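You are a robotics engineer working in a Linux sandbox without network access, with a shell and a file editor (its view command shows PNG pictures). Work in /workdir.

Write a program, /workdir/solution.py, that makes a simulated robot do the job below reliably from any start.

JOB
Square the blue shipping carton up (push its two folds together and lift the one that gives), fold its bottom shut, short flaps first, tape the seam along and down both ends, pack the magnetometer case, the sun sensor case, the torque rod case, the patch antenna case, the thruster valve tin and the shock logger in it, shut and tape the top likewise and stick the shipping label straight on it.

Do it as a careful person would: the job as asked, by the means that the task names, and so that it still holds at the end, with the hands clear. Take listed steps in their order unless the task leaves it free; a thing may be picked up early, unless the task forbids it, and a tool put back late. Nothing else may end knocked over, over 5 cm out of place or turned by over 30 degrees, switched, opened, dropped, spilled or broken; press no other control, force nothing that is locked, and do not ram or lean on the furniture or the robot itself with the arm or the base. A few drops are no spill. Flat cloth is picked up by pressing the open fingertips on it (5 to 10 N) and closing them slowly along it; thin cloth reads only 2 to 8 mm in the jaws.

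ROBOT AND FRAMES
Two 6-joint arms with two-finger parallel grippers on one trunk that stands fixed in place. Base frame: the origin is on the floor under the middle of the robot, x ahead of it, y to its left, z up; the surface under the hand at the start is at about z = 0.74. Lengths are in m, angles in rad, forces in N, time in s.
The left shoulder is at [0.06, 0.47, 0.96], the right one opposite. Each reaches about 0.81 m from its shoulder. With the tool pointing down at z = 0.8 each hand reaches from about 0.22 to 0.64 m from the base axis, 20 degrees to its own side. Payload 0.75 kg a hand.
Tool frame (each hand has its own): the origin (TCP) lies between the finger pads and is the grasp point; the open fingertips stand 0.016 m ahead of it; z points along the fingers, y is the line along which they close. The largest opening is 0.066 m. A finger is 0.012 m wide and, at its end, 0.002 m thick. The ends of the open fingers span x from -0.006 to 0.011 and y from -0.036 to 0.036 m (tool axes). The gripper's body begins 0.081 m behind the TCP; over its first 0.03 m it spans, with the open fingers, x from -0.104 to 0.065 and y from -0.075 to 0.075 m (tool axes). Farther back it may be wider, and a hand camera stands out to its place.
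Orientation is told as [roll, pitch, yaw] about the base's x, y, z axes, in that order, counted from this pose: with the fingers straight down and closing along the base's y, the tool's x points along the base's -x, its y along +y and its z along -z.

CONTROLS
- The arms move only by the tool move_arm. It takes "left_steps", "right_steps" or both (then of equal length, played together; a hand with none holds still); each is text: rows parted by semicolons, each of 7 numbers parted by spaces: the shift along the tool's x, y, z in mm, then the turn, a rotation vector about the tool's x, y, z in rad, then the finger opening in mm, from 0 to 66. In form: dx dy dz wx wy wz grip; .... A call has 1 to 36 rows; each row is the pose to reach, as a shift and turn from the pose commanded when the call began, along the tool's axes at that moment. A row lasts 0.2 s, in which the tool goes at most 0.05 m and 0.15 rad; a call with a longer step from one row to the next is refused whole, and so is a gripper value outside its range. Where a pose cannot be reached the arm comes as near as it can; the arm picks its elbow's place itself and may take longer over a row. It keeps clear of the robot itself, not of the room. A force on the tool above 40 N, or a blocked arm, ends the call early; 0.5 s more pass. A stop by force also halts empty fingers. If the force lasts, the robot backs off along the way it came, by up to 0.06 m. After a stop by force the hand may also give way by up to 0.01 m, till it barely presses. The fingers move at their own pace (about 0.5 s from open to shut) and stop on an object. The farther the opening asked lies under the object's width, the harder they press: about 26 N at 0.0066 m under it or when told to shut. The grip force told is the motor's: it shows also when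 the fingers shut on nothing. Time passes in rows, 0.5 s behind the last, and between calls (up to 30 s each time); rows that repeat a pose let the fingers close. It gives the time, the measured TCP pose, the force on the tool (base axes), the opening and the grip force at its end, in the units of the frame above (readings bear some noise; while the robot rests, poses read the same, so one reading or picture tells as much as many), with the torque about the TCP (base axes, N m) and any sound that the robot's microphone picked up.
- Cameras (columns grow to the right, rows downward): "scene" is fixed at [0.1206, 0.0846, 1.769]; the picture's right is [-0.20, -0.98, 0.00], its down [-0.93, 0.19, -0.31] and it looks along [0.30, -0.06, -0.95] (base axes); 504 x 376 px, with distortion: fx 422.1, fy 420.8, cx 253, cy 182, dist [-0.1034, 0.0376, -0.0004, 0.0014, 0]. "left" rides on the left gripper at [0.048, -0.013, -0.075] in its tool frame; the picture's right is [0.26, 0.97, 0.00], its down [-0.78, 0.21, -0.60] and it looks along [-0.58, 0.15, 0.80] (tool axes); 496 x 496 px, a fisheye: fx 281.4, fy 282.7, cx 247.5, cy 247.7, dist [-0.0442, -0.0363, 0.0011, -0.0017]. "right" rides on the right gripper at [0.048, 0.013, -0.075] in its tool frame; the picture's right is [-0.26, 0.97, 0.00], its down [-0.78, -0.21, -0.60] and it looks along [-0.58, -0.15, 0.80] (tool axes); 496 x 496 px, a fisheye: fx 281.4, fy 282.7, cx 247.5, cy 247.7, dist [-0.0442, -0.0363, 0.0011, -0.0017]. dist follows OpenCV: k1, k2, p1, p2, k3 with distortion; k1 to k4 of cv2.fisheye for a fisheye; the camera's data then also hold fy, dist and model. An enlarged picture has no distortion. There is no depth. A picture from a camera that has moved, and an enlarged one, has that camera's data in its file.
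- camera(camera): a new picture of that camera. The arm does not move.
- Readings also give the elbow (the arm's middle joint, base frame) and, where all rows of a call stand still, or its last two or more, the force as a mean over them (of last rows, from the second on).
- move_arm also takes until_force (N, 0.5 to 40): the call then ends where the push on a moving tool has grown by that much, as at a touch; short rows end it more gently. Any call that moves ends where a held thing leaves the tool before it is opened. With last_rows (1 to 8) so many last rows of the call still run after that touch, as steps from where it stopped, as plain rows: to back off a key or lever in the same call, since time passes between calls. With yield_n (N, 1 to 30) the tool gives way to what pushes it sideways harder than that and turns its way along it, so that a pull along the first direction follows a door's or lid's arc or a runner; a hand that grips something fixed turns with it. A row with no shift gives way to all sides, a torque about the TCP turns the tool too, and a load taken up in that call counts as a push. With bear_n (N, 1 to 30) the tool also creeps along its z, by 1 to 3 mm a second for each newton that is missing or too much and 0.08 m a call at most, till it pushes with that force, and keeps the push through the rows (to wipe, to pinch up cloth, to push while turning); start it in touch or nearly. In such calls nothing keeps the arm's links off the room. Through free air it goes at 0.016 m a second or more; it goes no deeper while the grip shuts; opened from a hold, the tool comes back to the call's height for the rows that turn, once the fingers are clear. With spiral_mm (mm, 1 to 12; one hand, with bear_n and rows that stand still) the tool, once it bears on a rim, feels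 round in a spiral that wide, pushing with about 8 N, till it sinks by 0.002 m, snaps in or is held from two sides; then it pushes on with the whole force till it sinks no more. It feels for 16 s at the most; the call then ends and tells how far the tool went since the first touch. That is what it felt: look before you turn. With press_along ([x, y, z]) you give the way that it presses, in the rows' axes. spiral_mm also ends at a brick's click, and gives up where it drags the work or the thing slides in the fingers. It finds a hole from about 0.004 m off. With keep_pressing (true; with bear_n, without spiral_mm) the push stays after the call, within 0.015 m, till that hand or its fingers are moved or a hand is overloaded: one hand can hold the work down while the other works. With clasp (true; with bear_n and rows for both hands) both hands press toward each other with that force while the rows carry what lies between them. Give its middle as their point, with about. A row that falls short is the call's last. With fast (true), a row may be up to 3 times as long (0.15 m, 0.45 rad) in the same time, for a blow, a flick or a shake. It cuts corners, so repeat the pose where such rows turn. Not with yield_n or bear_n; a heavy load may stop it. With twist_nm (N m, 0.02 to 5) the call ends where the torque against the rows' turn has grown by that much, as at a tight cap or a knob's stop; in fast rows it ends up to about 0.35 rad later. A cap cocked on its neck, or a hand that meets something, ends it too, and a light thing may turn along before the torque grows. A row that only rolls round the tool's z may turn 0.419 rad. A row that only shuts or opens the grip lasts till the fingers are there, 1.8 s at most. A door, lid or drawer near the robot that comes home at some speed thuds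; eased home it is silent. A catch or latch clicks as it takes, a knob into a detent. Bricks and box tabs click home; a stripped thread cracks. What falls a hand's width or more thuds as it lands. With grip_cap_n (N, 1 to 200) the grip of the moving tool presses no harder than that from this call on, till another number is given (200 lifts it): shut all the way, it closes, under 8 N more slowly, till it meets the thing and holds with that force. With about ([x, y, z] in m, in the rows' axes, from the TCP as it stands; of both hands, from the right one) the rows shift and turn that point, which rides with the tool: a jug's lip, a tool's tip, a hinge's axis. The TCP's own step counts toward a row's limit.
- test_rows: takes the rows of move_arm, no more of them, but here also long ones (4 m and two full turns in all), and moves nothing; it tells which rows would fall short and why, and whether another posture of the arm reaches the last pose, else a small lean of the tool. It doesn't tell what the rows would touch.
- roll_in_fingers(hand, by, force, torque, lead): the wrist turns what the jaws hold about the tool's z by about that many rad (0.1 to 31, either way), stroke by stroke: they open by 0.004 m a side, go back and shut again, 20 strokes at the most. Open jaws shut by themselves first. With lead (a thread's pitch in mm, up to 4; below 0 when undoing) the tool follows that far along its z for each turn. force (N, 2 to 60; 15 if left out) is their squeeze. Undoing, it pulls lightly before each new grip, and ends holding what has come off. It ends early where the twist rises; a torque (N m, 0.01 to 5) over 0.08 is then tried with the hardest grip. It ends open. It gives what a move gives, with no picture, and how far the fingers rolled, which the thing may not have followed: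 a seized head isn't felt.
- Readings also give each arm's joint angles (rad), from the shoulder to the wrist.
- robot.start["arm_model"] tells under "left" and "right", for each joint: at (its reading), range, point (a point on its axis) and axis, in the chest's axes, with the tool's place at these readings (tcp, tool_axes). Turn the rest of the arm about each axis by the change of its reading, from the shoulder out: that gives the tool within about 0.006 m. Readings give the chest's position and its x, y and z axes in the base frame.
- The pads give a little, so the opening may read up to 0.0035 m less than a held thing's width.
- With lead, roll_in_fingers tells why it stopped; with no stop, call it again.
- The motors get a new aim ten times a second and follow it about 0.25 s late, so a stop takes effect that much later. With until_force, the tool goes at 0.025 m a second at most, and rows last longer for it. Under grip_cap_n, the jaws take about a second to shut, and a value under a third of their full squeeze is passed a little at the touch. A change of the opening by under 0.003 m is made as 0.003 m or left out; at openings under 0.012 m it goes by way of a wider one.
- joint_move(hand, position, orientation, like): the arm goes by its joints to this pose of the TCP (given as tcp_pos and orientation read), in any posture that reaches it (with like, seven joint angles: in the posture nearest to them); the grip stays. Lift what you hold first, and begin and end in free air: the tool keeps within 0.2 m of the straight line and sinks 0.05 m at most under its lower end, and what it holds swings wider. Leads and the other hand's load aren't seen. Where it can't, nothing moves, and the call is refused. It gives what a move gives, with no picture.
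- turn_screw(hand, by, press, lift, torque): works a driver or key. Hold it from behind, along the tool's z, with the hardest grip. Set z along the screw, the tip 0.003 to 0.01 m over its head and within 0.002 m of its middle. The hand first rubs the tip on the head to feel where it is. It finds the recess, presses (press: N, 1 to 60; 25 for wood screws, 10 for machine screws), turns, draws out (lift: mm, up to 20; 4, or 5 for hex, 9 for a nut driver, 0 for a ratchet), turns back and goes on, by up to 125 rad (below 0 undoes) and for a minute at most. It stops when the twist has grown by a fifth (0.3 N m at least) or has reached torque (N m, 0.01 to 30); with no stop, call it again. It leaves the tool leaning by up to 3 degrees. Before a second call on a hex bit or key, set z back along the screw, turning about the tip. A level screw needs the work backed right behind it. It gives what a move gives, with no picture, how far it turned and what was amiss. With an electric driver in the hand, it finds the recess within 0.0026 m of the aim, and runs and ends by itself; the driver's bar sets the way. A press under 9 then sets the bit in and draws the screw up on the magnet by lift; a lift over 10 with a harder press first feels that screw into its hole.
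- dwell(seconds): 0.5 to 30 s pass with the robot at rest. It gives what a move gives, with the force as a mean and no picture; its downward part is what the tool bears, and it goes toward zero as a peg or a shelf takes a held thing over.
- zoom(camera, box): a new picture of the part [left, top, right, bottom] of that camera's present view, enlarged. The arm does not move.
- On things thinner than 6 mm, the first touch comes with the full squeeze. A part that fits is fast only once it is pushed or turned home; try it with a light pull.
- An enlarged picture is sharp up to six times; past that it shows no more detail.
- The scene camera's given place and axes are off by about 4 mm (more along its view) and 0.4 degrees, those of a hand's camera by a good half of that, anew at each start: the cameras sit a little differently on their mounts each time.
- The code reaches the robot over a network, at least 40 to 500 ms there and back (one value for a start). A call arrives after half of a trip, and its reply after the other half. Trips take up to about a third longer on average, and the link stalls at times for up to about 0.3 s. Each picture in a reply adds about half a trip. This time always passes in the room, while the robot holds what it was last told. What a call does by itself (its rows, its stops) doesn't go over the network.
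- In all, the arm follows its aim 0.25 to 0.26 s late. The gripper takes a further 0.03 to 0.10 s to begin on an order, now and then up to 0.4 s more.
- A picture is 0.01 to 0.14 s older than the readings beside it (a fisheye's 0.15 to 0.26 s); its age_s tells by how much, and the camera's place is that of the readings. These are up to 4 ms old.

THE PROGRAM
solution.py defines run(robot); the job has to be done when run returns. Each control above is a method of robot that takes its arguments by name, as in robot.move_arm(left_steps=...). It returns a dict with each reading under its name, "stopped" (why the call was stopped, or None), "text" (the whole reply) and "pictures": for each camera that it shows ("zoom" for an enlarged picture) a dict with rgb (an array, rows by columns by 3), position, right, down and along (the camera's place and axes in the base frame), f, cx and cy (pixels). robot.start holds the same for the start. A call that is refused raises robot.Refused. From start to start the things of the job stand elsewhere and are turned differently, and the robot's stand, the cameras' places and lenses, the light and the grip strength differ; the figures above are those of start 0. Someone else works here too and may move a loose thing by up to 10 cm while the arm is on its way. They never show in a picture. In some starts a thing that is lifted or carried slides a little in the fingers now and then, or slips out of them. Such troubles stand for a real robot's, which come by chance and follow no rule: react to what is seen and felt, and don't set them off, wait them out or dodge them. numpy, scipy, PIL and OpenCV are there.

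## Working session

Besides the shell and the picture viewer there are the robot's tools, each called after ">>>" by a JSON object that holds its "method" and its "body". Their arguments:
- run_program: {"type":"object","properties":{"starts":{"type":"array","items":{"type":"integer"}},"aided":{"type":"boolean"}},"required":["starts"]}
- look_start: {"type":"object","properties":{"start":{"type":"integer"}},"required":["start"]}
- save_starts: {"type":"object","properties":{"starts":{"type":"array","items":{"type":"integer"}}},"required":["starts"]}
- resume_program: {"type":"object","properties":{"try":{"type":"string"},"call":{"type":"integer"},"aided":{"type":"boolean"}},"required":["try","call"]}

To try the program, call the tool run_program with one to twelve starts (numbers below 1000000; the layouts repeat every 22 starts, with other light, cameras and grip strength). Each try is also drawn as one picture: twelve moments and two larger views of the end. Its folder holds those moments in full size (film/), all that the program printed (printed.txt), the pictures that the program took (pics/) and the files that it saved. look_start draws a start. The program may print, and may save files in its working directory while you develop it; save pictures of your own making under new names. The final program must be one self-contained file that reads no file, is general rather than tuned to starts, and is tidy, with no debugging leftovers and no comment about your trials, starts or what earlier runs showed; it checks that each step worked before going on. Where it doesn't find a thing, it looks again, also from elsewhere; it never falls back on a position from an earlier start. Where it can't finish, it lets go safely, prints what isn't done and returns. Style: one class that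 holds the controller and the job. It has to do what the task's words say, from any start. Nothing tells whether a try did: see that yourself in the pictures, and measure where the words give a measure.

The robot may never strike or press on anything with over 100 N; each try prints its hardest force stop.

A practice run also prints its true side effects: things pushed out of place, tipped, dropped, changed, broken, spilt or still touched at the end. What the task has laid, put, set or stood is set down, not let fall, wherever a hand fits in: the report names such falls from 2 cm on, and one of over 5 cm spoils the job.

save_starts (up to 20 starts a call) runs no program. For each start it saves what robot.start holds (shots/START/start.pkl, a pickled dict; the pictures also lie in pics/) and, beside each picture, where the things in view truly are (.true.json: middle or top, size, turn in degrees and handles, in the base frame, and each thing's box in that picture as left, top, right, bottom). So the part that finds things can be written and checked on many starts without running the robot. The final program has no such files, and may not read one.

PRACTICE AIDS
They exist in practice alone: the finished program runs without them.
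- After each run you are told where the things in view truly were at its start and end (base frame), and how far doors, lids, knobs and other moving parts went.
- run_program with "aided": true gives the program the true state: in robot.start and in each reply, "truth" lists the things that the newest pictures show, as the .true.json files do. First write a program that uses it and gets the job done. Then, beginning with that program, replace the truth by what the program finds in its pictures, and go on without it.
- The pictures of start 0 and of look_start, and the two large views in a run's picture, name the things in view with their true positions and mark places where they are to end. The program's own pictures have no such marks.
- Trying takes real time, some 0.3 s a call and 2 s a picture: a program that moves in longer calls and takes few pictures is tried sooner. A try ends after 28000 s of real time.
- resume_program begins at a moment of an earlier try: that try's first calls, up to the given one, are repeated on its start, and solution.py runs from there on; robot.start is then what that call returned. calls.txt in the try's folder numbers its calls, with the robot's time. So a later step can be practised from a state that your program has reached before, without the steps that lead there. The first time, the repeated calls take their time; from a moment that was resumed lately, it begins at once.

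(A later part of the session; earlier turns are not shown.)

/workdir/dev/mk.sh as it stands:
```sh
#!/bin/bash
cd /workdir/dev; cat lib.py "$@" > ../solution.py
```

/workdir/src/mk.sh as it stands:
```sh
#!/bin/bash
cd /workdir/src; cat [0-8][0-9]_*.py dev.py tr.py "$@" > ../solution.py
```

```bash
cd /workdir/src; cat 65_tape.py y.py t3.py tlib.py dev.py tr.py dry.py dry_more.py dryall.sh v.sh
```

```text
    # ------------------------------------------------------------ taping

    def see_held(self, name, hand, spread):
        """Measure how a thing sits in a hand, from which it may be off by a spread in the hand's axes."""
        T, before = self.at(hand), (self.state.copy(), self.doubt.copy())
        self.expect(name, T @ inverse(self.holds[name]))
        R, lever = T[:3, :3], self.where(name)[:3, 3] - backed(T, TIP)[:3, 3]
        effect = np.block([[R, np.cross(R.T, lever).T], [np.zeros((3, 3)), R]]) * spread
        self.doubt[PART[name], PART[name]] = effect @ effect.T
        self.held[hand] = []
        seen = self.see(name, hand, 0.012)
        self.holds[name] = inverse(self.where(name)) @ self.at(hand)
        self.held[hand] = [balls_round(placed(inverse(self.holds[name]), SHAPES[name]))]
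        self.state, self.doubt = before
        del self.base[name]
        return seen

    def on_nose(self, G, degrees):
        """The hand's pose with the gun in it tipped onto its nose, which draws back so as to take up no more room."""
        G = G @ pose((-0.057 * math.sin(rad(degrees)), 0, 0))
        return turned(G, G[:3, 1] * rad(degrees), apply(G, NOSE)) @ self.holds[GUN]

    def tipping(self, G):
        """The hand's poses while the gun, loose between the pads, turns from lying flat to how it is held."""
        T = self.on_nose(G, GUN_PITCH)
        pads = [backed(self.on_nose(G, degrees), TIP)[:3, 3] for degrees in np.linspace(0, GUN_PITCH, 7)]
        return [shifted(T, p - pads[-1]) for p in pads]

    def gun_spot(self, G):
        """The gun's pose, turned a little if the wrist's stop is in the way there, and joint angles over its handle."""
        def path(G):
            T = self.tipping(G)[0]
            return {RIGHT: [backed(T, 0.09), T, shifted(self.on_nose(G, STEEP), UP * 0.03)]}

        choices = [turned(G, UP * rad(turn), (G @ GUN_GRASP)[:3, 3]) for turn in (0, 4, -4, 8, -8, 12, -12, 16, -16)]
        G, q = self.easiest("reach the tape gun", choices, path, GUN, "table", opening=0.04, most=0.4, laden=False)
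        return G, q[RIGHT]

    def swing(self, G):
        """The hand's poses from over the gun's place to the carton. The gun hangs steeply, or it would slip round."""
        last = self.stroke(self.where(CARTON))[0]
        first, turn = azimuth(G[:3, 0]), azimuth(self.where(CARTON)[:3, 1]) - azimuth(G[:3, 0])

        def path(choice):
            place, pitch, way = choice
            hands = [upright((0, 0, 0), yaw) @ pitched(pitch) @ self.holds[GUN]
                     for yaw in first + np.linspace(0, way * (way * turn % (2 * math.pi)), 7)]
            return {RIGHT: [shifted(self.on_nose(G, STEEP), UP * 0.03), *[pose(place, T[:3, :3]) for T in hands], last]}

        places = (0.38, -0.47, 1.01), (0.33, -0.5, 1.01), (0.4, -0.56, 1.01), (0.36, -0.45, 1.1)
        return path(self.easiest("swing the tape gun", itertools.product(places, (72, 62), (1, -1)), path, most=0.4)[0])[RIGHT]

    def take_gun(self):
        """Take the gun by its handle and tip it onto its nose, so that it hangs from the hand at a slant."""
        self.holds[GUN] = GUN_HOLD
        self.approach(GUN, lambda: {RIGHT: (self.gun_spot(self.where(GUN))[1], 0.04)})
        self.gun_place = self.where(GUN)
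        G = self.gun_spot(self.gun_place)[0]
        self.move({RIGHT: self.tipping(G)[0]}, 0.06)
        self.set_grip({RIGHT: 0})
        self.set_grip({RIGHT: 0}, grip_cap_n=10)
        self.move({RIGHT: self.tipping(G)}, 0.05, rest=2)
        self.set_grip({RIGHT: 0}, grip_cap_n=200)
        self.move({RIGHT: [self.on_nose(G, degrees) for degrees in np.linspace(GUN_PITCH, STEEP, 4)]}, 0.05)
        self.load[RIGHT] = 0.3, apply(inverse(GUN_HOLD), (0.02, -0.005, -0.005))
        self.move({RIGHT: shifted(self.on_nose(G, STEEP), UP * 0.03)}, 0.05)
        self.see_gun()
        self.move({RIGHT: self.swing(G)}, 0.1)

    def see_gun(self):
        return self.see_held(GUN, RIGHT, vec(0.005, 0.001, 0.005, 0.03, 0.1, 0.03))

    def put_gun_back(self):
        G = self.gun_spot(self.gun_place)[0]
        self.move({RIGHT: self.swing(G)[-2::-1]}, 0.1)
        self.see_gun()
        self.move({RIGHT: [self.on_nose(G, degrees) for degrees in np.linspace(STEEP, GUN_PITCH, 4)]}, 0.04)
        self.set_grip({RIGHT: 0}, grip_cap_n=10)
        self.load[RIGHT], self.held[RIGHT] = NO_LOAD, []
        self.move({RIGHT: self.tipping(G)[::-1]}, 0.05, rest=2)
        self.set_grip({RIGHT: 0.04}, grip_cap_n=200)
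        self.move({RIGHT: backed(self.aim(RIGHT), 0.09)})
        self.expect(GUN, G)

    def rolling(self, T, *points):
        """The hand's poses for the gun's roller to be at points (along the seam, over the top, lean of the gun)."""
        guns = [facing((along, 0, TOP + height), (0, 1, 0), x=(-math.sin(rad(lean)), 0, -math.cos(rad(lean))))
                for along, height, lean in points]
        return [T @ gun @ pose(-ROLLER) @ self.holds[GUN] for gun in guns]

    def stroke(self, T):
        return self.rolling(T, (-0.165, 0.03, -15), (-0.152, -0.045, -48), (-0.135, 0.012, -48), (-0.11, 0.03, -5),
                            (0, 0.012, 5), (0.126, 0.012, 28), (0.155, 0, 68), (0.135, -0.055, 68), (0.16, 0.07, 40))

    def seam_search(self, T):
        return ([(along, turn) for turn in (10, 30, 50) for along in (0, 0.04)],
                lambda choice: {LEFT: [shifted(self.straddle(T), UP * 0.04), self.beside_seam(T, choice)]}, 0.04)

    def ease_of_taping(self, T, most=0.9):
        return self.ease_of(([0], lambda _: {RIGHT: self.stroke(T)}, 0.02), self.long_flap_search(LEFT, T),
                            self.seam_search(T), self.long_flap_search(RIGHT, T), most=most)

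    def roll(self, *points, speed=0.025):
        """Lead the gun's roller through points. Tells whether tape was heard to come off the roll."""
        def reachable(along, height, lean):
            poses = self.rolling(self.where(CARTON), *[(along, height, lean * share) for share in np.linspace(1, 0.6, 11)])
            return next((T for T in poses if spare_reach(RIGHT, T) > 0.012), poses[-1])

        self.heard.clear()
        if not self.move({RIGHT: [reachable(*point) for point in points]}, speed, rest=1):
            raise Failed("the tape gun was stopped")
        return "rip" in self.heard

    def press_roller(self, point, inward):
        """Step the roller from a point in the air into the card, until it trails its aim or pries the fingers open.

        Gives the point that is then aimed at.
        """
        def trails(aim):
            self.roll(aim)
            G = inverse(self.where(CARTON)) @ self.at(RIGHT) @ inverse(self.holds[GUN])
            return vec((aim[:2] - (apply(G, ROLLER) - UP * TOP)[::2]) @ inward[:2], self.gap(RIGHT))

        self.roll(point, speed=0.04)
        self.see_gun()
        free = trails(point + inward * 0.006)
        for depth in np.arange(0.02, 0.052, 0.003):
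            if (trails(point + inward * depth) - free > (0.009, 0.0004)).any():
                return point + inward * depth
        raise Failed("the tape gun doesn't meet the carton")

    def tape_stretch(self, point, inward, firmer, onward):
        """Set the roller on and roll it onward, again and harder if no tape is heard. Gives the aim at the end."""
        for aim in self.press_roller(point, inward) + np.outer(firmer + vec(0, 0.003, 0.006, 0.009), inward):
            if self.roll(aim, aim + onward, speed=0.02):
                return aim + onward
        raise Failed("the tape doesn't stick")

    def tape_wall(self, side, first, last, leans):
        """Tape an end wall from one height to another. The squarer the gun stands on it, the less it pries the fingers."""
        def path(lean):
            return {RIGHT: self.rolling(self.where(CARTON), (side * 0.155, first, lean), (side * 0.135, -0.058, lean))}

        try:
            lean = self.easiest("", leans, path, CARTON, least=0.39, most=0.4)[0]
        except Failed:
            lean = leans[-1]
        return self.tape_stretch(vec(side * 0.155, first, lean), vec(-side, 0, 0), 0.004, vec(0, last - first, 0))

    def hold_beside_seam(self):
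        T = self.where(CARTON)
        choice, q = self.easiest("hold the carton", *self.seam_search(T)[:2], CARTON, opening=0.04)
        H = self.beside_seam(T, choice)
        if self.at(LEFT)[2, 3] > H[2, 3] + 0.04:
            self.travel(LEFT, q[LEFT])
        self.move({LEFT: [shifted(self.straddle(T), UP * 0.04), (shifted(H, UP * 0.04), 0.04)]}, 0.1)
        self.move({LEFT: self.pressing(LEFT, H, -UP * 11)}, 0.04)

    def roll_off_top(self, height):
        self.roll((0.06, height, 12), (0.126, height + 0.002, 28), (0.138, height + 0.016, 35), (0.157, 0.028, 50))

    def tear_off(self):
        """Draw the gun away, which parts the tape, and clear the top. Tells whether all of the seam is seen taped."""
        self.roll((0.16, 0.07, 40), speed=0.06)
        self.move({LEFT: shifted(self.at(LEFT), UP * 0.06 - self.where(CARTON)[:3, 1] * 0.04)})
        self.park(LEFT)
        self.roll((0.05, 0.05, 20), (-0.165, 0.045, -10), speed=0.08)
        self.see_carton([90] * 4)
        seam = apply(self.where(CARTON), [(u, 0, TOP) for u in np.linspace(-0.11, 0.11, 12)])
        view = self.view(SCENE, seam)
        return (sample(likeness(CARTON, view), project(view, seam)) < 0.5).all()

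    def lay_tape(self):
        """Roll the tape up the right end wall, along the seam and down the left end wall."""
        landing, down = vec(-0.108, 0.034, -5), vec(0, -1, 0)
        along = self.tape_wall(-1, -0.042, 0.002, (-60, -56, -52, -48))[0]
        self.roll((along, 0.004, -45), (along, 0.03, -35), (-0.108, 0.034, -12))
        height = self.tape_stretch(landing, down, 0.006, vec(0.078, 0, 5))[1]
        self.hold_beside_seam()
        self.roll_off_top(height)
        along, height, _ = self.tape_wall(1, -0.005, -0.048, (82, 78, 74, 70, 66))
        self.roll((along, height, 60), (0.155, height, 50))
        for firmer in (0.007, 0.01, None):
            if self.tear_off():
                return
            if firmer:
                self.hold_beside_seam()
                aim = self.press_roller(landing, down) + down * firmer
                self.roll(aim)
                self.roll_off_top(aim[1])
        raise Failed("the tape has a gap")
ACROSS = [(x, y, yaw) for x, yaw in ((0, 90), (0.03, 90), (0, 105), (0, 75), (0.07, 90)) for y in (-0.04, 0, -0.08, -0.12, -0.16, 0.04)]
DIAG = [(x, y, yaw) for x, yaw in ((0, 145), (0, 135), (0.03, 135), (0.03, 145), (-0.025, 145), (0.03, 125), (0.06, 130)) for y in (-0.1, -0.13, -0.07, -0.16, -0.19, -0.22)]
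def up(s): s.stand_up(s.spots(ACROSS))
def shorts(s): s.fold_short_flaps()
def diag(s): s.slide_open(s.spots(DIAG), s.ease_of_taping); T = s.where(CARTON); print('NOTE', T[:2, 3], round(math.degrees(azimuth(T[:3, 0]))), round(s.ease_of_taping(T), 2))
def back(s): s.slide_shut(s.spots(ACROSS))
def relabel(s): s.lower_flaps = SQUARE; s.expect(CARTON, s.where(CARTON) @ pose(R=rot((math.pi, 0, 0)))); s.forget(FOLDS, [EXACT] * 5, np.radians((90, 0, 0, 0, 0)))
def lay(s): s.roll_over([T for pair in zip(s.spots(ACROSS, 90), s.spots(ACROSS, -90)) for T in pair], s.ease_of_clasping)
def packed(s):
    for n in ITEMS: del s.base[n]
TAPE = 'fold_long_flaps', 'take_gun', 'lay_tape', 'put_gun_back'
def run(robot):
    if os.environ.get('DRY'): stages(robot, 'survey', 'square_up', up, shorts, diag, *TAPE, back, relabel, lay, up, packed, shorts, diag, *TAPE)
    else: stages(robot, gl, traced(lambda s: s.take_gun(), (0.45, -0.35, 0.8)), '>gu', pics, traced(lambda s: s.lay_tape(), (0.35, -0.1, 0.9)), '>ta', load='lo')
def gl(s): s.gunlog = 1
def seen(s): s.park(RIGHT); s.see_carton([90] * 4)
def gl(s): s.gunlog = 1
def run(robot): stages(robot, gl, watch, 'lay_tape', unwatch, '>ta2', 'put_gun_back', '>pb', lambda s: s.park(RIGHT), walls, top, load='gu2')
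def true_gun(s):
    g = s.truth[GUN]; c = vec(*g['centre']); d = unit(vec(*g['handles'][0]) - c); w = s.where(CARTON)[:3, 1]
    e1 = unit(w - d * (w @ d)); e2 = np.cross(d, e1)
    a = min(np.radians(np.arange(-30, 30, 0.25)), key=lambda a: abs((e1 * math.cos(a) + e2 * math.sin(a))[2] - math.cos(rad(g['tilt']))) + 0.1 * abs(a))
    return facing(c, e1 * math.cos(a) + e2 * math.sin(a), x=-d) @ upright((0, 0, 0), -math.atan2(0.017, 0.094))
def true_carton(s):
    c = s.truth['front bottom flap']; b = s.truth['back bottom flap']; T = s.where(CARTON); a = azimuth(T[:3, 0])
    m = (vec(*c['centre']) + vec(*b['centre'])) / 2
    return upright((*m[:2], T[2, 3]), a + wrap(rad(s.truth[CARTON]['yaw']) - a, math.pi))
def desc(G): return '%s lean %.0f roll %.0f yaw %.0f' % (np.round((apply(G, ROLLER) - (0, 0, TOP)) * 1000).astype(int), *np.degrees([math.atan2(-G[0, 0], -G[2, 0]), math.asin(G[2, 2]), math.asin(G[0, 2])]))
def RR(s, *points, speed=0.025, pic=None, look=True, rest=1):
    T = s.where(CARTON); Packer.move(s, {RIGHT: s.rolling(T, *points)}, speed, rest=rest)
    G = inverse(T) @ s.at(RIGHT) @ inverse(s.holds[GUN]); t = ''
    if look and not os.environ.get('DRY'):
        s.shot(pic, SCENE, apply(T, (apply(G, ROLLER)[0], 0, TOP)), 0.08 if pic else 0.25); t = '| true ' + desc(inverse(true_carton(s)) @ true_gun(s))
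    print(np.round(np.multiply(points[-1], (1000, 1000, 1))).astype(int), desc(G), 'F', np.round(T[:3, :3].T @ s.reading['right_force'], 1), 'g%.1f' % (s.gap(RIGHT) * 1000), t)
def hold_now(s):
    s.shot(None, SCENE, s.at(RIGHT)[:3, 3], 0.25)
    if os.environ.get('DRY'): return
    for tag, H in ('est', s.holds[GUN]), ('true', inverse(true_gun(s)) @ s.at(RIGHT)): print(tag, 'hold', H[:3, 3], 'pitch %.1f twist x %.1f z %.1f' % tuple(np.degrees([math.atan2(H[0, 2], -H[2, 2]), math.asin(H[2, 1]), math.asin(H[0, 1])])))
def watch(s):
    def roll(*points, **k):
        n = Packer.roll(s, *points, **k); h = list(s.heard); T = s.where(CARTON); G = inverse(T) @ s.at(RIGHT) @ inverse(s.holds[GUN]); t = ''
        if not os.environ.get('DRY') and s.truth:
            s.shot(None, SCENE, apply(T, (0, 0, TOP)), 0.35)
            try: t = '| true ' + desc(inverse(true_carton(s)) @ true_gun(s))
            except KeyError: pass
        print(np.round(np.multiply(points[-1], (1000, 1000, 1))).astype(int), desc(G), 'g%.1f' % (s.gap(RIGHT) * 1000), t, h); s.heard[:] = h; return n
    s.roll = roll
def unwatch(s): del s.roll
def look(s):
    T = s.where(CARTON); s.park(RIGHT); s.shot('c', SCENE, apply(T, (0, 0, TOP)), 0.16)
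    P = T @ pointing(vec(-0.24, 0, 0.09), vec(1, 0, 0), 35, x=(-1, 0, 0))
    for turn in (0, 90, -90, 180):
        Q = P @ upright((0, 0, 0), rad(turn)); q = solve(RIGHT, Q)
        if q is not None and s.room(RIGHT)(q) > 0.02: s.travel(RIGHT, q); s.shot('d', RIGHT, apply(T, (-0.12, 0, 0.02)), 0.06); break
def peek(s, name, point, normal, hands=HANDS, r=0.06):
    best = None; rng = np.random.default_rng(1)
    for hand in hands:
        gap = s.room(hand)
        for _ in range(400):
            d = unit(normal + rng.normal(0, 0.5, 3) + UP * 0.5); dist = rng.uniform(0.17, 0.3)
            C = facing(point + d * dist, unit(-d + rng.normal(0, 0.15, 3)), x=rng.normal(size=3)); H = C @ inverse(s.mounts[hand]); q = solve(hand, H)
            if q is None or joint_room(q) < 0.2: continue
            score = d @ normal - dist
            if (best is None or score > best[0]) and gap(q) > 0.04: best = score, hand, q
    if not best: return print('no peek')
    s.travel(best[1], best[2]); s.shot(name, best[1], point, r); s.park(best[1])
def walls(s):
    T = s.where(CARTON)
    for name, side in ('d', -1), ('e', 1): peek(s, name, apply(T, (0.123 * side, 0, 0.025)), side * T[:3, 0])
def top(s): s.shot('c', SCENE, apply(s.where(CARTON), (0, 0, TOP)), 0.16)


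import pickle, time
from PIL import Image
np.set_printoptions(precision=3, suppress=True, linewidth=200)
import builtins, os
def print(*a, **k):
    if os.getcwd() == '/tmp/dry': return builtins.print(*a, **k)
    with open('log.txt', 'a') as f: builtins.print(*a, **k, file=f)
NAMES = {'blue shipping carton': CARTON, 'red tape gun': GUN}
class Dev(Packer):
    def __init__(s, robot, resumed=False):
        s.n = 0; s.truth = {}; s.views = []; s.note(robot.start)
        if resumed: s.robot = robot; s.reading = robot.start
        else: super().__init__(robot)
    def note(s, r):
        for t in r.get('truth', []) or []: s.truth[NAMES.get(t['name'], t['name'].replace('blue shipping carton ', ''))] = t
    def call(s, control, **k):
        s.n += 1; r = super().call(control, **k); s.note(r)
        if 'heard' in r.get('text', ''): print('      <%d %s>' % (s.n, r.get('heard')))
        if r.get('stopped'): s.show('STOP ' + str(r['stopped'])[:100])
        return r
    def show(s, tag=''):
        o = f"[{s.n}] t={s.reading['time']:.0f} {tag}"
        for h in HANDS:
            o += f" | {h[0]} {s.at(h)[:3,3]} e{np.round(s.lag(h)*1000).astype(int)} F{np.round(s.reading[h+'_force']).astype(int)} g{s.gap(h)*1000:.1f}" + (f"/{s.reading[h+'_grip_force']:.0f}" if s.reading[h+'_grip_force'] > 2 else '')
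        print(o)
    def save(s, name):
        pickle.dump({k: v for k, v in s.__dict__.items() if k not in ('robot', 'reading', 'views')}, open(name + '.pkl', 'wb')); print('checkpoint', name, 'call', s.n)
    def restore(s, path):
        f = Packer.__new__(Packer); f.hold_still = lambda h: None
        try: Packer.__init__(f, s.robot)
        except Exception: pass
        del f.hold_still; s.__dict__.update(f.__dict__); s.__dict__.update(pickle.load(open(path, "rb")))
    def view(s, camera, points=None, margin=0.03):
        v = super().view(camera, points, margin); v['n'] = s.n; s.views.append(v); return v
    def drawn(s, name, view, state):
        v = dict(view, pose=s.true_camera(view, state)[0]); im = v['rgb'].copy(); im[v['hidden'] > 0] += np.uint8([25, 0, 0]) * (im[v['hidden'] > 0] < 200)
        b = s.boxes(name, state, True); e, sh, _ = rim(v, b)
        for u in project(v, rim_points(b, e, sh)): cv2.circle(im, tuple(np.round(u * 8).astype(int).tolist()), 8, (0, 255, 0), -1, shift=3)
        return im
    def fit(s, name, view, reach):
        r = super().fit(name, view, reach); T = s.where(name, r[1])
        if getattr(s, 'quiet', 0): return r
        Image.fromarray(s.drawn(name, view, r[1])).save(f"f{view['n']:04d}_{name.split()[0]}.png")
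        print(f"  [{view['n']}] fit {name.split()[0]} {view['camera']} {r[0]:.2f} {T[:3,3]} {math.degrees(azimuth(T[:3,0])):.1f}", np.round(np.degrees(r[1][PART[FOLDS]])) if name == CARTON else '', np.round(np.degrees(r[1][PART['zero', view['camera']]] + r[1][PART['play', view['camera']]]), 1) if view['camera'] in HANDS else '')
        return r
    def shot(s, name, cam=SCENE, p=None, r=0.22):
        v = s.view(cam, p, r)
        if name: Image.fromarray(v['rgb']).save(name + '.png')
        return v
    def told(s, tag=''):
        c = s.truth.get(CARTON); g = s.truth.get(GUN)
        print(tag, 'truth', c and (c['centre'], c['yaw'], c['tilt']), ' '.join(''.join(w[0] for w in k.split()) + f"={v['now']:.0f}" for k, v in s.truth.items() if 'now' in v), *(('gun', g['centre'], g['yaw'], g['tilt']) if g and getattr(s, 'gunlog', 0) else ()))
    def rep(s, name=None, p=(0.38, -0.02, 0.9), r=0.22): s.show(); s.shot(name, SCENE, p, r); s.told(name or '')
    def move(s, paths, speed=0.15, rest=0, **o):
        r = super().move(paths, speed, rest, **o); s.show('mv'); return r
    def easiest(s, what, *a, **k):
        r = super().easiest(what, *a, **k); print('  easiest', what, r[0], {h: np.round(q, 1) for h, q in r[1].items()}); return r
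import traceback, re, glob, json
def stages(robot, *steps, load=None):
    s = Dev(robot, bool(load))
    if load:
        st = re.search(r'start(\d+)', os.environ.get('DRY', '') or os.getcwd()); st = st and st.group(1)
        for f in sorted(glob.glob(f'/workdir/runs/*/{load}.pkl'))[::-1]:
            d = pickle.load(open(f, 'rb'))
            if os.environ.get('DRY') and f'start{st}/' in f or not os.environ.get('DRY') and np.allclose(d['last'][1:], np.r_[robot.start['left_tcp_pos'], robot.start['right_tcp_pos']], atol=0.002) and abs(d['last'][0] - robot.start['time']) < 31: s.restore(f); print('from', f); break
        else: raise SystemExit('no checkpoint')
        if os.environ.get('DRY'): s.call('dwell', seconds=0.5)
    try:
        for i, step in enumerate(steps):
            print('==', getattr(step, '__name__', step)); s.whys = 0 if i == len(steps) - 1 - int(os.environ.get('BACK', 0)) or not os.environ.get('DRY') else 99
            if isinstance(step, str) and step[0] == '>': s.last = np.r_[s.reading['time'], s.reading['left_tcp_pos'], s.reading['right_tcp_pos']]; s.save(step[1:])
            elif isinstance(step, str): getattr(s, step)(); s.told()
            else: step(s); s.told()
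    except Exception: print(traceback.format_exc()[-900:])
    s.show('end'); return s
def why(s, hand, poses, *but, opening=None):
    o = []
    for q in postures(hand, poses[0]):
        w = dict(room=9, reach=9, bend=9, gap=(9, ''))
        for i, T in enumerate(poses):
            q = solve(hand, T, q)
            if q is None: w['lost'] = i; break
            b = arm_balls(hand, q, s.grip[hand] if opening is None else opening, *s.held[hand])
            g = min([(round(clearance(b, x), 3), n[:6], i) for n, x in {**s.fixtures, **{n: s.boxes(n) for n in s.base}}.items() if n not in but])
            w.update(room=round(min(w['room'], joint_room(q)), 2), reach=round(min(w['reach'], spare_reach(hand, T)), 3), bend=round(min(w['bend'], abs(q[4])), 2), gap=min(w['gap'], g))
        o.append(str(w).replace('np.float64', ''))
    return ' || '.join(o)
def brief(c): return [brief(v) for v in c] if isinstance(c, tuple) else c if isinstance(c, str) else 'T' if np.ndim(c) > 1 else np.round(c, 3).tolist()
def easiest_dev(s, what, choices, paths, *but, **k):
    choices = list(choices)
    try: r = Packer.easiest(s, what, choices, paths, *but, **k)
    except Failed:
        if k.get('least') or not what and not os.environ.get('THEN'): raise
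        s.whys = getattr(s, 'whys', 0) + 1
        for c in choices[::1 + len(choices) // int(os.environ.get('WHY', 4))] * (s.whys <= int(os.environ.get('WHYS', 0 if os.environ.get('DRY') else 2))):
            for h, p in paths(c).items(): print('   why', brief(c), h, why(s, h, p, *but, opening=k.get('opening')))
        raise
    if not what: return r
    e = {h: round(rehearse(h, p, s.room(h, *HANDS, *but, opening=k.get('opening'), laden=k.get('laden', True)), r[1][h])[0], 2) for h, p in paths(r[0]).items()}
    s.lines = getattr(s, 'lines', {}); s.lines[what, tuple(r[1])] = ('  easiest', what, brief(r[0]), {h[0]: (float(e[h]), np.round(q, 1).tolist()) for h, q in r[1].items()}); return r
Dev.easiest = easiest_dev

def travel_dev(s, *a, **k):
    for l in getattr(s, 'lines', {}).values(): print(*l)
    s.lines = {}; return Packer.travel(s, *a, **k)
Dev.travel = travel_dev
def traced(fn, p=(0.4, -0.05, 0.85), split=0):
    def go(s):
        s.quiet = 0; m = s.move
        def mv(paths, *a, **k):
            n = max(len(v) if isinstance(v, list) else 0 for v in paths.values())
            for i in range(0, n, split) if split and n > split else [None]:
                r = m(paths if i is None else {h: v[i:i + split] for h, v in paths.items()}, *a, **k)
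                s.shot(f'm{s.n:03d}' if getattr(s, 'pics', 0) else None, SCENE, p, 0.25); s.told('     ')
                if not r: break
            return r
        s.move = mv
        try: fn(s)
        finally: del s.move
    go.__name__ = getattr(fn, '__name__', 'go')
    return go
def q(s): s.quiet = 1
def pics(s): s.pics = 1
#!/usr/bin/env python3
# dry run of solution.py on an ideal robot that always sees what it expects: checks reach, clearance and row sizes
import sys, pickle, json, os, numpy as np
st=int(sys.argv[1]); os.environ['DRY']=f'start{st}'; exec(open('/workdir/solution.py').read())
S0=pickle.load(open(f'/workdir/shots/{st}/start.pkl','rb')); TR={t['name']:t for t in json.load(open(f'/workdir/shots/{st}/pics/000_scene.true.json'))['things']}
class R:
    class Refused(Exception): pass
    def __init__(s): s.start=dict(S0); s.t=0
    def rep(s):
        r={k:v for k,v in s.start.items() if k!='pictures'}; r.update(stopped=None,time=s.t,text=''); p=s.p
        for h in HANDS:
            if h not in p.joints: continue
            T=backed(forward(h,p.joints[h]),TIP); r[h+'_tcp_pos']=list(T[:3,3]); r[h+'_orientation']=list(Rotation.from_matrix(T[:3,:3]@FINGERS_DOWN).as_euler('xyz')); r[h+'_joint angles']=list(np.insert(p.joints[h]*JOINT_SIGN[h],2,0)); r[h+'_finger_gap']=p.grip[h]
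        return r
    def move_arm(s,**k): s.t+=0.2*max(len(v.split(';')) for n,v in k.items() if 'steps' in n)+0.7; return s.rep()
    def joint_move(s,**k): return s.rep()
    def dwell(s,seconds): s.t+=seconds; return s.rep()
    def zoom(s,camera,box):
        p=dict(s.start['pictures'][camera])
        if camera in HANDS: T=forward(camera,s.p.joints[camera])@s.p.mounts[camera]; p.update(position=T[:3,3],right=T[:3,0],down=T[:3,1],along=T[:3,2])
        return dict(s.rep(),pictures={'zoom':p})
_init=Dev.__init__
def init(s,robot,*a): robot.p=s; _init(s,robot,*a)
Dev.__init__=init; Dev.fit=lambda s,n,v,r:(1,s.state.copy(),s.doubt.copy()); Dev.told=lambda s,t='':None
_send=Packer.send
def send(s,rows,**o):
    for h in rows:
        d=np.abs(np.diff([s.joints[h]]+[q for q,_ in rows[h]],axis=0)).max()
        if d>0.45: print('JUMP',h,d)
    return _send(s,rows,**o)
Packer.send=send
def survey(s):
    L=pickle.load(open('/workdir/dev/layouts.pkl','rb'))[st]; s.park(RIGHT,LEFT); x,y,a=L[CARTON]; u=-heading(rad(a)); s.forget(FOLDS,[.003]*5,(rad(2),0,0,0,0)); s.expect(CARTON,facing(vec(x,y,TABLE)-u*0.085,np.cross(UP,u),x=u))
    for n in (*ITEMS,GUN,LABEL): x,y,a=L[n]; s.expect(n,upright((x,y,TABLE+HEIGHTS[n]),rad(a+90*(n==LABEL))))
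    s.fixtures['feeder']=placed(s.where(LABEL),FEEDER); s.edge=L['edge']; s.fixtures['board']=placed(upright((*L['foot'][:2],TABLE),L['foot'][2])@pose(R=rot((0,rad(20),0))),box((0.05,0,0.2),(0.1,0.52,0.4)))
Dev.survey=survey; Dev.calibrate=lambda s:None
if len(sys.argv)<3: Dev.show=lambda s,t='':None
if os.path.exists('/workdir/src/dry_more.py'): exec(open('/workdir/src/dry_more.py').read())
os.makedirs('/tmp/dry',exist_ok=True); os.chdir('/tmp/dry'); r=R(); run(r); print('dry end',st,r.t)
import textwrap
_SRC=open('/workdir/solution.py').read()
def patch(name,*pairs):
    i=_SRC.index('    def '+name+'('); m=re.search(r'\n(    def |    # ---|\S)',_SRC[i+8:]); src=textwrap.dedent(_SRC[i:i+8+m.start()])
    for a,b in pairs:
        assert a in src,(name,a); src=src.replace(a,b)
    exec(src,globals()); setattr(Packer,name,globals()[name])
patch('lift_fold',(' and span() > LENGTH + WIDTH - 0.015',''),(' and 0.005 < before - span() < 0.024',''))
_roll=Packer.roll
Packer.roll=lambda s,*a,**k:_roll(s,*a,**k) or True
patch('press_roller',('(trails(point + inward * depth) - free > (0.009, 0.0004)).any()','trails(point + inward * depth) is not None and depth > 0.03'))
patch('tear_off',('return (sample','return True or (sample'))
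#!/bin/bash
# dryall.sh [starts]: last lines of dry runs
for s in ${@:-0 1 2 3 4 5 6 7 8 9 10 11 12 13 14 15 16 17 18 19}; do echo $s; done | OMP_NUM_THREADS=1 OPENBLAS_NUM_THREADS=1 xargs -P2 -I{} sh -c '/workdir/src/dry.py {} > /tmp/dry/out{}.txt 2>&1'
for s in ${@:-0 1 2 3 4 5 6 7 8 9 10 11 12 13 14 15 16 17 18 19}; do echo "$s: $(grep '^==' /tmp/dry/out$s.txt | tail -1) $(grep -h 'Failed\|Error\|JUMP\|^NOTE' /tmp/dry/out$s.txt | head -${N:-3} | tr '\n' ' ') $(tail -1 /tmp/dry/out$s.txt | cut -c1-16)"; done
#!/bin/bash
# v.sh RUN cols scale pics...: compact log and montage
cd /workdir/runs/$1*/ ; cat log.txt | grep -v "mv |\|  <\|easiest\|^  File\|^    [~a-z]${X:+\\|$X}" | sed -n "/${F:-^}/,\$p" | cut -c1-${W:-150}; shift; rm -f /tmp/a.png; [ -n "$1" ] && python3 /workdir/dev/mont.py $1 $2 $(shift; shift; ls $@ 2>/dev/null)
```

```bash
cd /workdir/src; cat 10_sight.py; ./mk.sh tlib.py t3.py; ls old; cat old/x9.py old/x10.py | cut -c1-220
```

```text
# ---------------------------------------------------------------- pictures
# A view is an enlarged picture, which has no distortion: rgb, the camera's pose, its focal length and its centre.

def camera_pose(picture):
    return pose(picture["position"], np.column_stack([picture[axis] for axis in ("right", "down", "along")]))


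def project(view, points):
    p = apply(inverse(view["pose"]), points)
    return view["centre"] + view["f"] * p[..., :2] / np.maximum(p[..., 2:], 0.004)


def on_level(view, pixels, z):
    rays = np.c_[(np.reshape(pixels, (-1, 2)) - view["centre"]) / view["f"], np.ones(np.size(pixels) // 2)]
    rays, eye = rays @ view["pose"][:3, :3].T, view["pose"][:3, 3]
    return eye + rays * (z - eye[2]) / rays[:, 2:]


def lens_pixels(lens, p):
    """Where points, given in a camera's own axes, lie in its plain picture."""
    off = np.linalg.norm(p[:, :2], axis=1, keepdims=True) + 1e-9
    r = np.minimum(np.arctan2(off, p[:, 2:]), 1.1)
    if lens.get("model") != "fisheye":
        r = np.tan(r)
    k1, k2 = lens.get("dist", (0, 0))[:2]
    return vec(lens["cx"], lens["cy"]) + lens["f"] * p[:, :2] / off * r * (1 + k1 * r ** 2 + k2 * r ** 4)


def sample(image, pixels):
    at = np.asarray(pixels, np.float32).reshape(-1, pixels.shape[-2], 2)
    values = cv2.remap(image, at, None, cv2.INTER_LINEAR, borderMode=cv2.BORDER_REPLICATE)
    return values.reshape(pixels.shape[:-1] + image.shape[2:])


def filled(shape, outlines):
    mask = np.zeros(shape, np.uint8)
    for outline in np.clip(outlines, -8000, 8000):
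        cv2.fillConvexPoly(mask, cv2.convexHull(np.round(outline * 8).astype(np.int32)), 255, shift=3)
    return mask


def silhouette(view, boxes):
    points = corners(boxes)
    ahead = (apply(inverse(view["pose"]), points)[..., 2] > 0.01).sum(1) >= 4
    return filled(view["rgb"].shape[:2], project(view, points[ahead]))


def rim(view, boxes, count=140):
    """Points on the outline of boxes: their edges, their shares along these, and the outward normals in the picture."""
    mask = silhouette(view, boxes)
    contours = cv2.findContours(mask, cv2.RETR_LIST, cv2.CHAIN_APPROX_NONE)[0]
    pixels = np.vstack([c[:, 0] for c in contours] + [np.zeros((2, 2))])
    pixels = pixels[::1 + len(pixels) // count]
    ends = corners(boxes)[:, EDGES].reshape(-1, 2, 3)
    a, b = project(view, ends).transpose(1, 0, 2)
    share = np.clip(((pixels[:, None] - a) * (b - a)).sum(2) / (((b - a) ** 2).sum(1) + 1e-9), 0, 1)
    miss = np.linalg.norm(a + share[..., None] * (b - a) - pixels[:, None], axis=2)
    edge = miss.argmin(1)
    share = share[np.arange(len(edge)), edge]
    normal = unit((b - a)[edge, ::-1] * (1, -1) + 1e-9)
    across = sample(mask, pixels[:, None] + normal[:, None] * vec(-5, -2.5, 2.5, 5)[:, None]) > 127
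    good = (across[:, :2] != across[:, 2:][:, ::-1]).all(1) & (across[:, 0] == across[:, 1]) & (miss.min(1) < 1.5)
    near, far = np.maximum(apply(inverse(view["pose"]), ends[edge])[..., 2].T, 0.004)
    share = share * near / (share * near + (1 - share) * far)
    return edge[good], share[good, None], (normal * np.where(across[:, :1], 1, -1))[good]


def rim_points(boxes, edge, share):
    ends = corners(boxes)[:, EDGES].reshape(-1, 2, 3)[edge]
    return ends[:, 0] * (1 - share) + ends[:, 1] * share


def find_edges(view, likeness, pixels, normals, reach):
    """How far along its normal each pixel is from where the likeness ends (or nan), and whether that place is in sight."""
    step = np.maximum(reach / 10, 1)
    t = np.arange(-14, 15)
    at = pixels[:, None] + normals[:, None] * (step[:, None] * t)[..., None]
    like, colour = sample(likeness, at), sample(view["rgb"].astype(np.float32), at)
    hidden = (sample(view["hidden"], at) > 0) | (at < 1).any(2) | (at > np.subtract(likeness.shape[::-1], 2)).any(2)
    k, rows = np.arange(4, len(t) - 4), np.arange(len(pixels))
    blind = hidden[:, k - 3] | hidden[:, k] | hidden[:, k + 3]
    drop = np.where(blind, 0, sum(like[:, k - j] - like[:, k + j] for j in (1, 2, 3)) / 3)
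    best = (drop - 0.25 * np.abs(t[k]) * (step / reach)[:, None]).argmax(1)
    strip = colour[rows[:, None], k[best, None] + np.arange(-4, 5)]
    inner, outer = strip[:, :2].mean(1, keepdims=True), strip[:, -2:].mean(1, keepdims=True)
    cover = ((strip[:, 2:7] - outer) * (inner - outer)).sum(2) / (((inner - outer) ** 2).sum(2) + 1)
    offset = (t[k[best]] - 2.5 + np.clip(cover, 0, 1).sum(1)) * step
    return np.where(drop[rows, best] > 0.4, offset, np.nan), ~blind[:, len(k) // 2]


HUES = {CARTON: (210, 25), GUN: (15, 30), MAGNETOMETER: (137, 30), SUN_SENSOR: (48, 12), ROD: (260, 25), LOGGER: (23, 13)}


def likeness(name, view):
    """How much each pixel looks like a thing, from 0 to 1. Colours are taken relative to the light table."""
    image = cv2.GaussianBlur(view["rgb"].astype(np.float32), (0, 0), 0.7)
    plain = image[np.ptp(image, axis=2) < 0.25 * image.max(2)]
    if len(plain) > 1000:
        image = image * 160 / np.percentile(plain, 75, axis=0).astype(np.float32)
    hue, saturation, value = cv2.split(cv2.cvtColor(image / 160, cv2.COLOR_RGB2HSV))
    if name == TIN:
        return np.clip((0.75 - value) / 0.22, 0, 1) * np.clip((0.25 - saturation) / 0.1, 0, 1) * (value > 0.28)
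    if name == LABEL:
        return np.clip((image.min(2) / 160 - 0.4) / 0.45, 0, 1)
    saturation *= value / (value + 0.08)
    vivid, dark = np.clip((saturation - 0.15) / 0.2, 0, 1), np.clip((0.55 - value) / 0.25, 0, 1)
    own = dark * (value < 0.3) * (1 - vivid)
    if name != ANTENNA:
        own = vivid * np.clip((HUES[name][1] - np.abs(wrap(hue - HUES[name][0], 360))) / 5, 0, 1)
    if name in ITEMS:
        band = 2 + int(0.005 * view["f"] / (view["pose"][2, 3] - TABLE))
        return np.maximum(vivid, dark) * (cv2.dilate(cv2.blur(own, (2, 2)), None, iterations=band) > 0.3)
    return np.maximum(own, dark * (1 - vivid)) if name == GUN else own


def around(point, reach):
    return np.array([point[:2] - reach, point[:2] + reach])


def level_grid(low, high, cell, z):
    x, y = np.meshgrid(*[np.arange(a, b, cell) for a, b in zip(low, high)])
    return np.stack([x, y, np.full_like(x, z)], axis=2)


def likely_places(view, like, boxes, middle, area, turns):
    """The best few (score, x, y, turn) in an area at which the outline of boxes, turned about a middle, would match a view."""
    size = np.linalg.norm(corners(boxes) - middle, axis=2).max()
    cell = max(0.0015, size / 60)
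    half = int(1.6 * size / cell) + 5
    grid = level_grid(area[0] - half * cell, area[1] + half * cell, cell, middle[2])
    pixels = project(view, grid)
    level = sample(like, pixels) * (sample(view["hidden"], pixels) == 0)
    ray = grid.mean((0, 1)) - view["pose"][:3, 3]
    scores = []
    for turn in turns:
        points = (corners(boxes) - middle) @ rot(UP * turn).T
        mask = filled((2 * half + 1,) * 2, (points - points[..., 2:] * ray / ray[2])[..., :2] / cell + half) // 255
        inner, outer = mask - cv2.erode(mask, None, iterations=3), cv2.dilate(mask, None, iterations=4) - mask
        scores.append(cv2.filter2D(level, -1, inner / inner.sum() - outer / outer.sum())[half:-half, half:-half])
    best, places = np.max(scores, axis=0), []
    while len(places) < 3 and best.max() > 0.12:
        row, column = np.unravel_index(best.argmax(), best.shape)
        turn = turns[np.argmax([score[row, column] for score in scores])]
        places.append((best[row, column], *grid[row + half, column + half, :2], turn))
        cv2.circle(best, (int(column), int(row)), half // 2, 0, -1)
    return places


def table_edge(view):
    """The x of the table's near edge: the last place, going away from the robot, where the level grows much lighter."""
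    grid = level_grid((0.12, -0.45), (0.4, 0.45), 0.002, TABLE)
    light = sample(view["rgb"].max(2).astype(np.float32), project(view, grid))
    rise = np.median(light[:, 5:] - light[:, :-5], axis=0) / np.median(light[:, -20:])
    return grid[0, 2 + np.flatnonzero(rise >= min(0.1, rise.max()))[-1], 0]


def board_foot(view, others):
    """The pose of the foot of the board with the instructions: the nearest long dark line behind the things."""
    grid = level_grid((0.5, -0.55), (0.95, 0.55), 0.002, TABLE)
    pixels = project(view, grid)
    lines = cv2.morphologyEx(sample(view["rgb"].max(2), pixels), cv2.MORPH_BLACKHAT, np.ones((1, 7), np.uint8))
    lines = np.minimum(lines, 12) * (cv2.dilate(sample(silhouette(view, others), pixels), None, iterations=4) == 0)
    turns, scores = np.radians(np.arange(-30, 31)), []
    for turn in turns:
        line = filled((201, 201), [100 + np.outer((-95, 95), heading(turn + SQUARE)[:2])])
        scores.append(cv2.filter2D(lines.astype(np.float32), -1, line / line.sum(), borderType=cv2.BORDER_CONSTANT))
    turn, row, column = np.unravel_index(np.argmax(scores), np.shape(scores))
    column = np.flatnonzero(scores[turn][row] > 0.6 * np.max(scores))[0]
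    return upright(grid[row, column], turns[turn])


# What is estimated on the way: each arm's zero points and the play in its joints, each camera's shift and turn on
# its mount, each thing's shift and turn from where it was taken to be, and the carton's shear and upper flaps.
SCENE, FOLDS = "scene", "folds"
SPREADS = {FOLDS: np.ones(5), ("mount", SCENE): vec(0.003, 0.003, 0.006, 0.005, 0.005, 0.005),
           **{("mount", hand): vec(0.0015, 0.0015, 0.0015, 0.003, 0.003, 0.003) for hand in HANDS},
           **{("zero", hand): vec(0.015, 0.012, 0.012, 0.045, 0.04, 0.04) for hand in HANDS},
           **{("play", hand): vec(0.003, 0.003, 0.003, 0.005, 0.005, 0.005) for hand in HANDS},
           **{name: np.ones(6) for name in (CARTON, *SHAPES)}}
PART = {key: slice(end - len(spread), end)
        for (key, spread), end in zip(SPREADS.items(), np.cumsum([len(s) for s in SPREADS.values()]))}
EXACT = 1e-4
50_square_v1.py
55_carry_v1.py
x1.py
x10.py
x2.py
x3.py
x4.py
x5.py
x6.py
x7.py
x8.py
x9.py
xg.py
def run(robot):
    s = Dev(robot); s.restore('/workdir/runs/048_start2/t7.pkl')
    d = heading(rad(24)); Lc = vec(0.696, -0.345, 0.815); E = Lc - d * 0.057; side = np.cross(UP, d)
    def P(a, b, p): return facing(E + d * a + UP * b, d * math.cos(rad(p)) - UP * math.sin(rad(p)), x=side)
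    s.move({RIGHT: shifted(s.aim(RIGHT), vec(-0.05, -0.1, 0.03))})
    T = P(-0.06, 0.06, 35); print(solve(RIGHT, T)); s.swing(RIGHT, T, 0.066); s.shot('a', RIGHT)
    s.move({RIGHT: P(-0.035, 0.01, 35)}); s.show(); s.shot('b', RIGHT); s.rep('c', E, 0.12); s.save('l0')
    s.move({RIGHT: (P(-0.01, 0.0, 35), 0.024)}); s.move({RIGHT: P(0.012, -0.003, 35)}, speed=0.03); s.show(); s.shot('d', RIGHT)
    s.set_grip({RIGHT: 0}); s.show(); s.shot('e', RIGHT); print(s.truth['shipping label'])
    s.move({RIGHT: P(0.0, 0.02, 35)}, speed=0.03); s.show(); s.shot('f', RIGHT); print(s.truth['shipping label'])
    s.move({RIGHT: P(-0.03, 0.07, 35)}, speed=0.03); s.show(); s.shot('g', RIGHT); print(s.truth['shipping label'])
    s.move({RIGHT: P(-0.1, 0.14, 35)}, speed=0.05); s.show(); s.shot('h', RIGHT); s.rep('i', E + UP * 0.1 - d * 0.05, 0.16); print(s.truth['shipping label']); s.save('l1')
def run(robot):
    s = Dev(robot); s.restore('/workdir/runs/051_start2/l1.pkl')
    u = heading(rad(147)); w = -np.cross(UP, u); C = vec(0.389, -0.041, 0.9285); Lc = C - w * 0.042; F = Lc + u * 0.057
    def P(h, p=25, back=0): return facing(F - u * (math.sqrt(0.01 - h * h) + back) + UP * h, u * math.cos(rad(p)) - UP * math.sin(rad(p)), x=np.cross(UP, u))
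    def rep(n=None):
        s.show(); s.shot(n, 'scene', Lc, 0.1); t = s.truth['shipping label']; print('  label', np.round(np.array([u, w, UP]) @ (np.array(t['centre']) - Lc) * 1000), t['yaw'], t['tilt'], t['foot_top_z'])
    s.swing(RIGHT, facing((0.5, -0.36, 1.08), vec(0.5, 0.5, -0.7), x=(-1, 1, 0)), near=s.joints[RIGHT] * vec(1, 1, 1, -1, -2, 0)); print(s.joints[RIGHT])
    T = shifted(P(0.06), UP * 0.03); q = solve(RIGHT, T); print(q, s.joints[RIGHT]); s.swing(RIGHT, T); rep('a')
    s.move({RIGHT: P(0.06)}, speed=0.04); rep()
    s.move({RIGHT: [P(h) for h in (0.05, 0.04, 0.03)]}, speed=0.03); rep()
    s.move({RIGHT: [P(h) for h in (0.02, 0.012)]}, speed=0.03); rep('b'); s.shot('b2', RIGHT); s.save('l2')
    z = -UP * math.cos(rad(40)) - unit(w + u * 0.6) * math.sin(rad(40)); Q = lambda a, h: facing(Lc + u * a + UP * h, z, x=u)
    s.swing(LEFT, Q(0.038, 0.05), 0); s.move({LEFT: [Q(0.038, -0.008)]}, speed=0.04); rep('c')
    s.move({LEFT: [Q(0.038, 0.02), Q(0.005, 0.02), Q(0.005, -0.008)]}, speed=0.04); rep()
    s.set_grip({RIGHT: 0.012}); rep('d')
    s.move({RIGHT: P(0.012, 25, 0.03)}, speed=0.03); rep('e'); s.move({RIGHT: P(0.04, 35, 0.045)}, speed=0.05); rep()
    s.move({LEFT: [Q(0.005, 0.03), Q(-0.038, 0.03), Q(-0.038, -0.008)]}, speed=0.04); rep(); s.move({LEFT: Q(0.08, 0.1)}); rep('f'); s.shot('g', RIGHT); s.save('l3')
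```

>>> {"method": "resume_program", "body": {"try": "082_start0", "call": 183, "aided": true}}

```text
start 0: the program ran to its end; ended at 596 s after 100 calls; force stops 1, the hardest at 63 N; side effects: none; picture: runs/094_start0/film.png
truly, at the start (base frame, m): blue shipping carton middle [0.391, -0.018, 0.742], turned -96.0 degrees; magnetometer case middle [0.532, 0.235, 0.754], turned -41.0 degrees; blue shipping carton inside top [0.346, -0.013, 0.828], turned -96.0 degrees; sun sensor case middle [0.585, 0.082, 0.753], turned 87.0 degrees; torque rod case middle [0.401, 0.359, 0.754], turned -23.0 degrees; patch antenna case middle [0.442, 0.157, 0.751], turned 100.0 degrees; thruster valve tin middle [0.304, 0.316, 0.756], turned 8.0 degrees; shock logger middle [0.334, 0.212, 0.75], turned 44.0 degrees; shipping label middle [0.658, -0.363, 0.815], turned -92.0 degrees; blue shipping carton left wall middle [0.394, 0.017, 0.749], turned to 2.0 degrees (shut 90.0, open 0.0); blue shipping carton left top flap middle [0.484, 0.008, 0.749], turned to 0.0 degrees (shut 90.0, open 0.0); blue shipping carton left bottom flap middle [0.305, 0.026, 0.749], turned to 0.0 degrees (shut 90.0, open 0.0); blue shipping carton back bottom flap middle [0.28, -0.177, 0.752], turned to 0.0 degrees (shut 90.0, open 0.0); blue shipping carton front bottom flap middle [0.297, -0.008, 0.742], turned to 0.0 degrees (shut 90.0, open 0.0); blue shipping carton back wall middle [0.374, -0.187, 0.752], turned to 178.0 degrees (shut 90.0, open 0.0); blue shipping carton front top flap middle [0.484, -0.027, 0.742], turned to 0.0 degrees (shut 90.0, open 0.0)
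truly, at the end (base frame, m): blue shipping carton middle [0.31, -0.164, 0.876], turned -31.0 degrees; magnetometer case middle [0.532, 0.235, 0.754], turned -41.0 degrees; blue shipping carton inside top [0.354, -0.09, 0.921], turned -31.0 degrees; sun sensor case middle [0.585, 0.082, 0.753], turned 87.0 degrees; torque rod case middle [0.401, 0.359, 0.754], turned -23.0 degrees; patch antenna case middle [0.442, 0.157, 0.751], turned 100.0 degrees; thruster valve tin middle [0.304, 0.316, 0.756], turned 8.0 degrees; shock logger middle [0.334, 0.212, 0.75], turned 44.0 degrees; shipping label middle [0.658, -0.363, 0.815], turned -92.0 degrees; red tape gun middle [0.443, -0.43, 0.789], turned -165.0 degrees
truly, parts that move: blue shipping carton left wall turns from 90 (shut) to 0 (open) degrees: 2 at the start, 2 to 92.1 on the way, 92.1 at the end; blue shipping carton left top flap turns from 90 (shut) to 0 (open) degrees: 0 at the start, 0 to 0 on the way, -0 at the end; blue shipping carton left bottom flap turns from 90 (shut) to 0 (open) degrees: 0 at the start, 0 to 91.4 on the way, 91.2 at the end; blue shipping carton back bottom flap turns from 90 (shut) to 0 (open) degrees: 0 at the start, 0 to 90.3 on the way, 90.3 at the end; blue shipping carton front bottom flap turns from 90 (shut) to 0 (open) degrees: 0 at the start, 0 to 90.3 on the way, 90.2 at the end; blue shipping carton back wall turns from 90 (shut) to 0 (open) degrees: 178 at the start, 87.9 to 178 on the way, 87.9 at the end; blue shipping carton front top flap turns from 90 (shut) to 0 (open) degrees: 0 at the start, 0 to 0.7 on the way, 0.7 at the end; blue shipping carton right bottom flap turns from 90 (shut) to 0 (open) degrees: 90.6 at the start, 90.4 to 90.6 on the way, 90.4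 at the end
```

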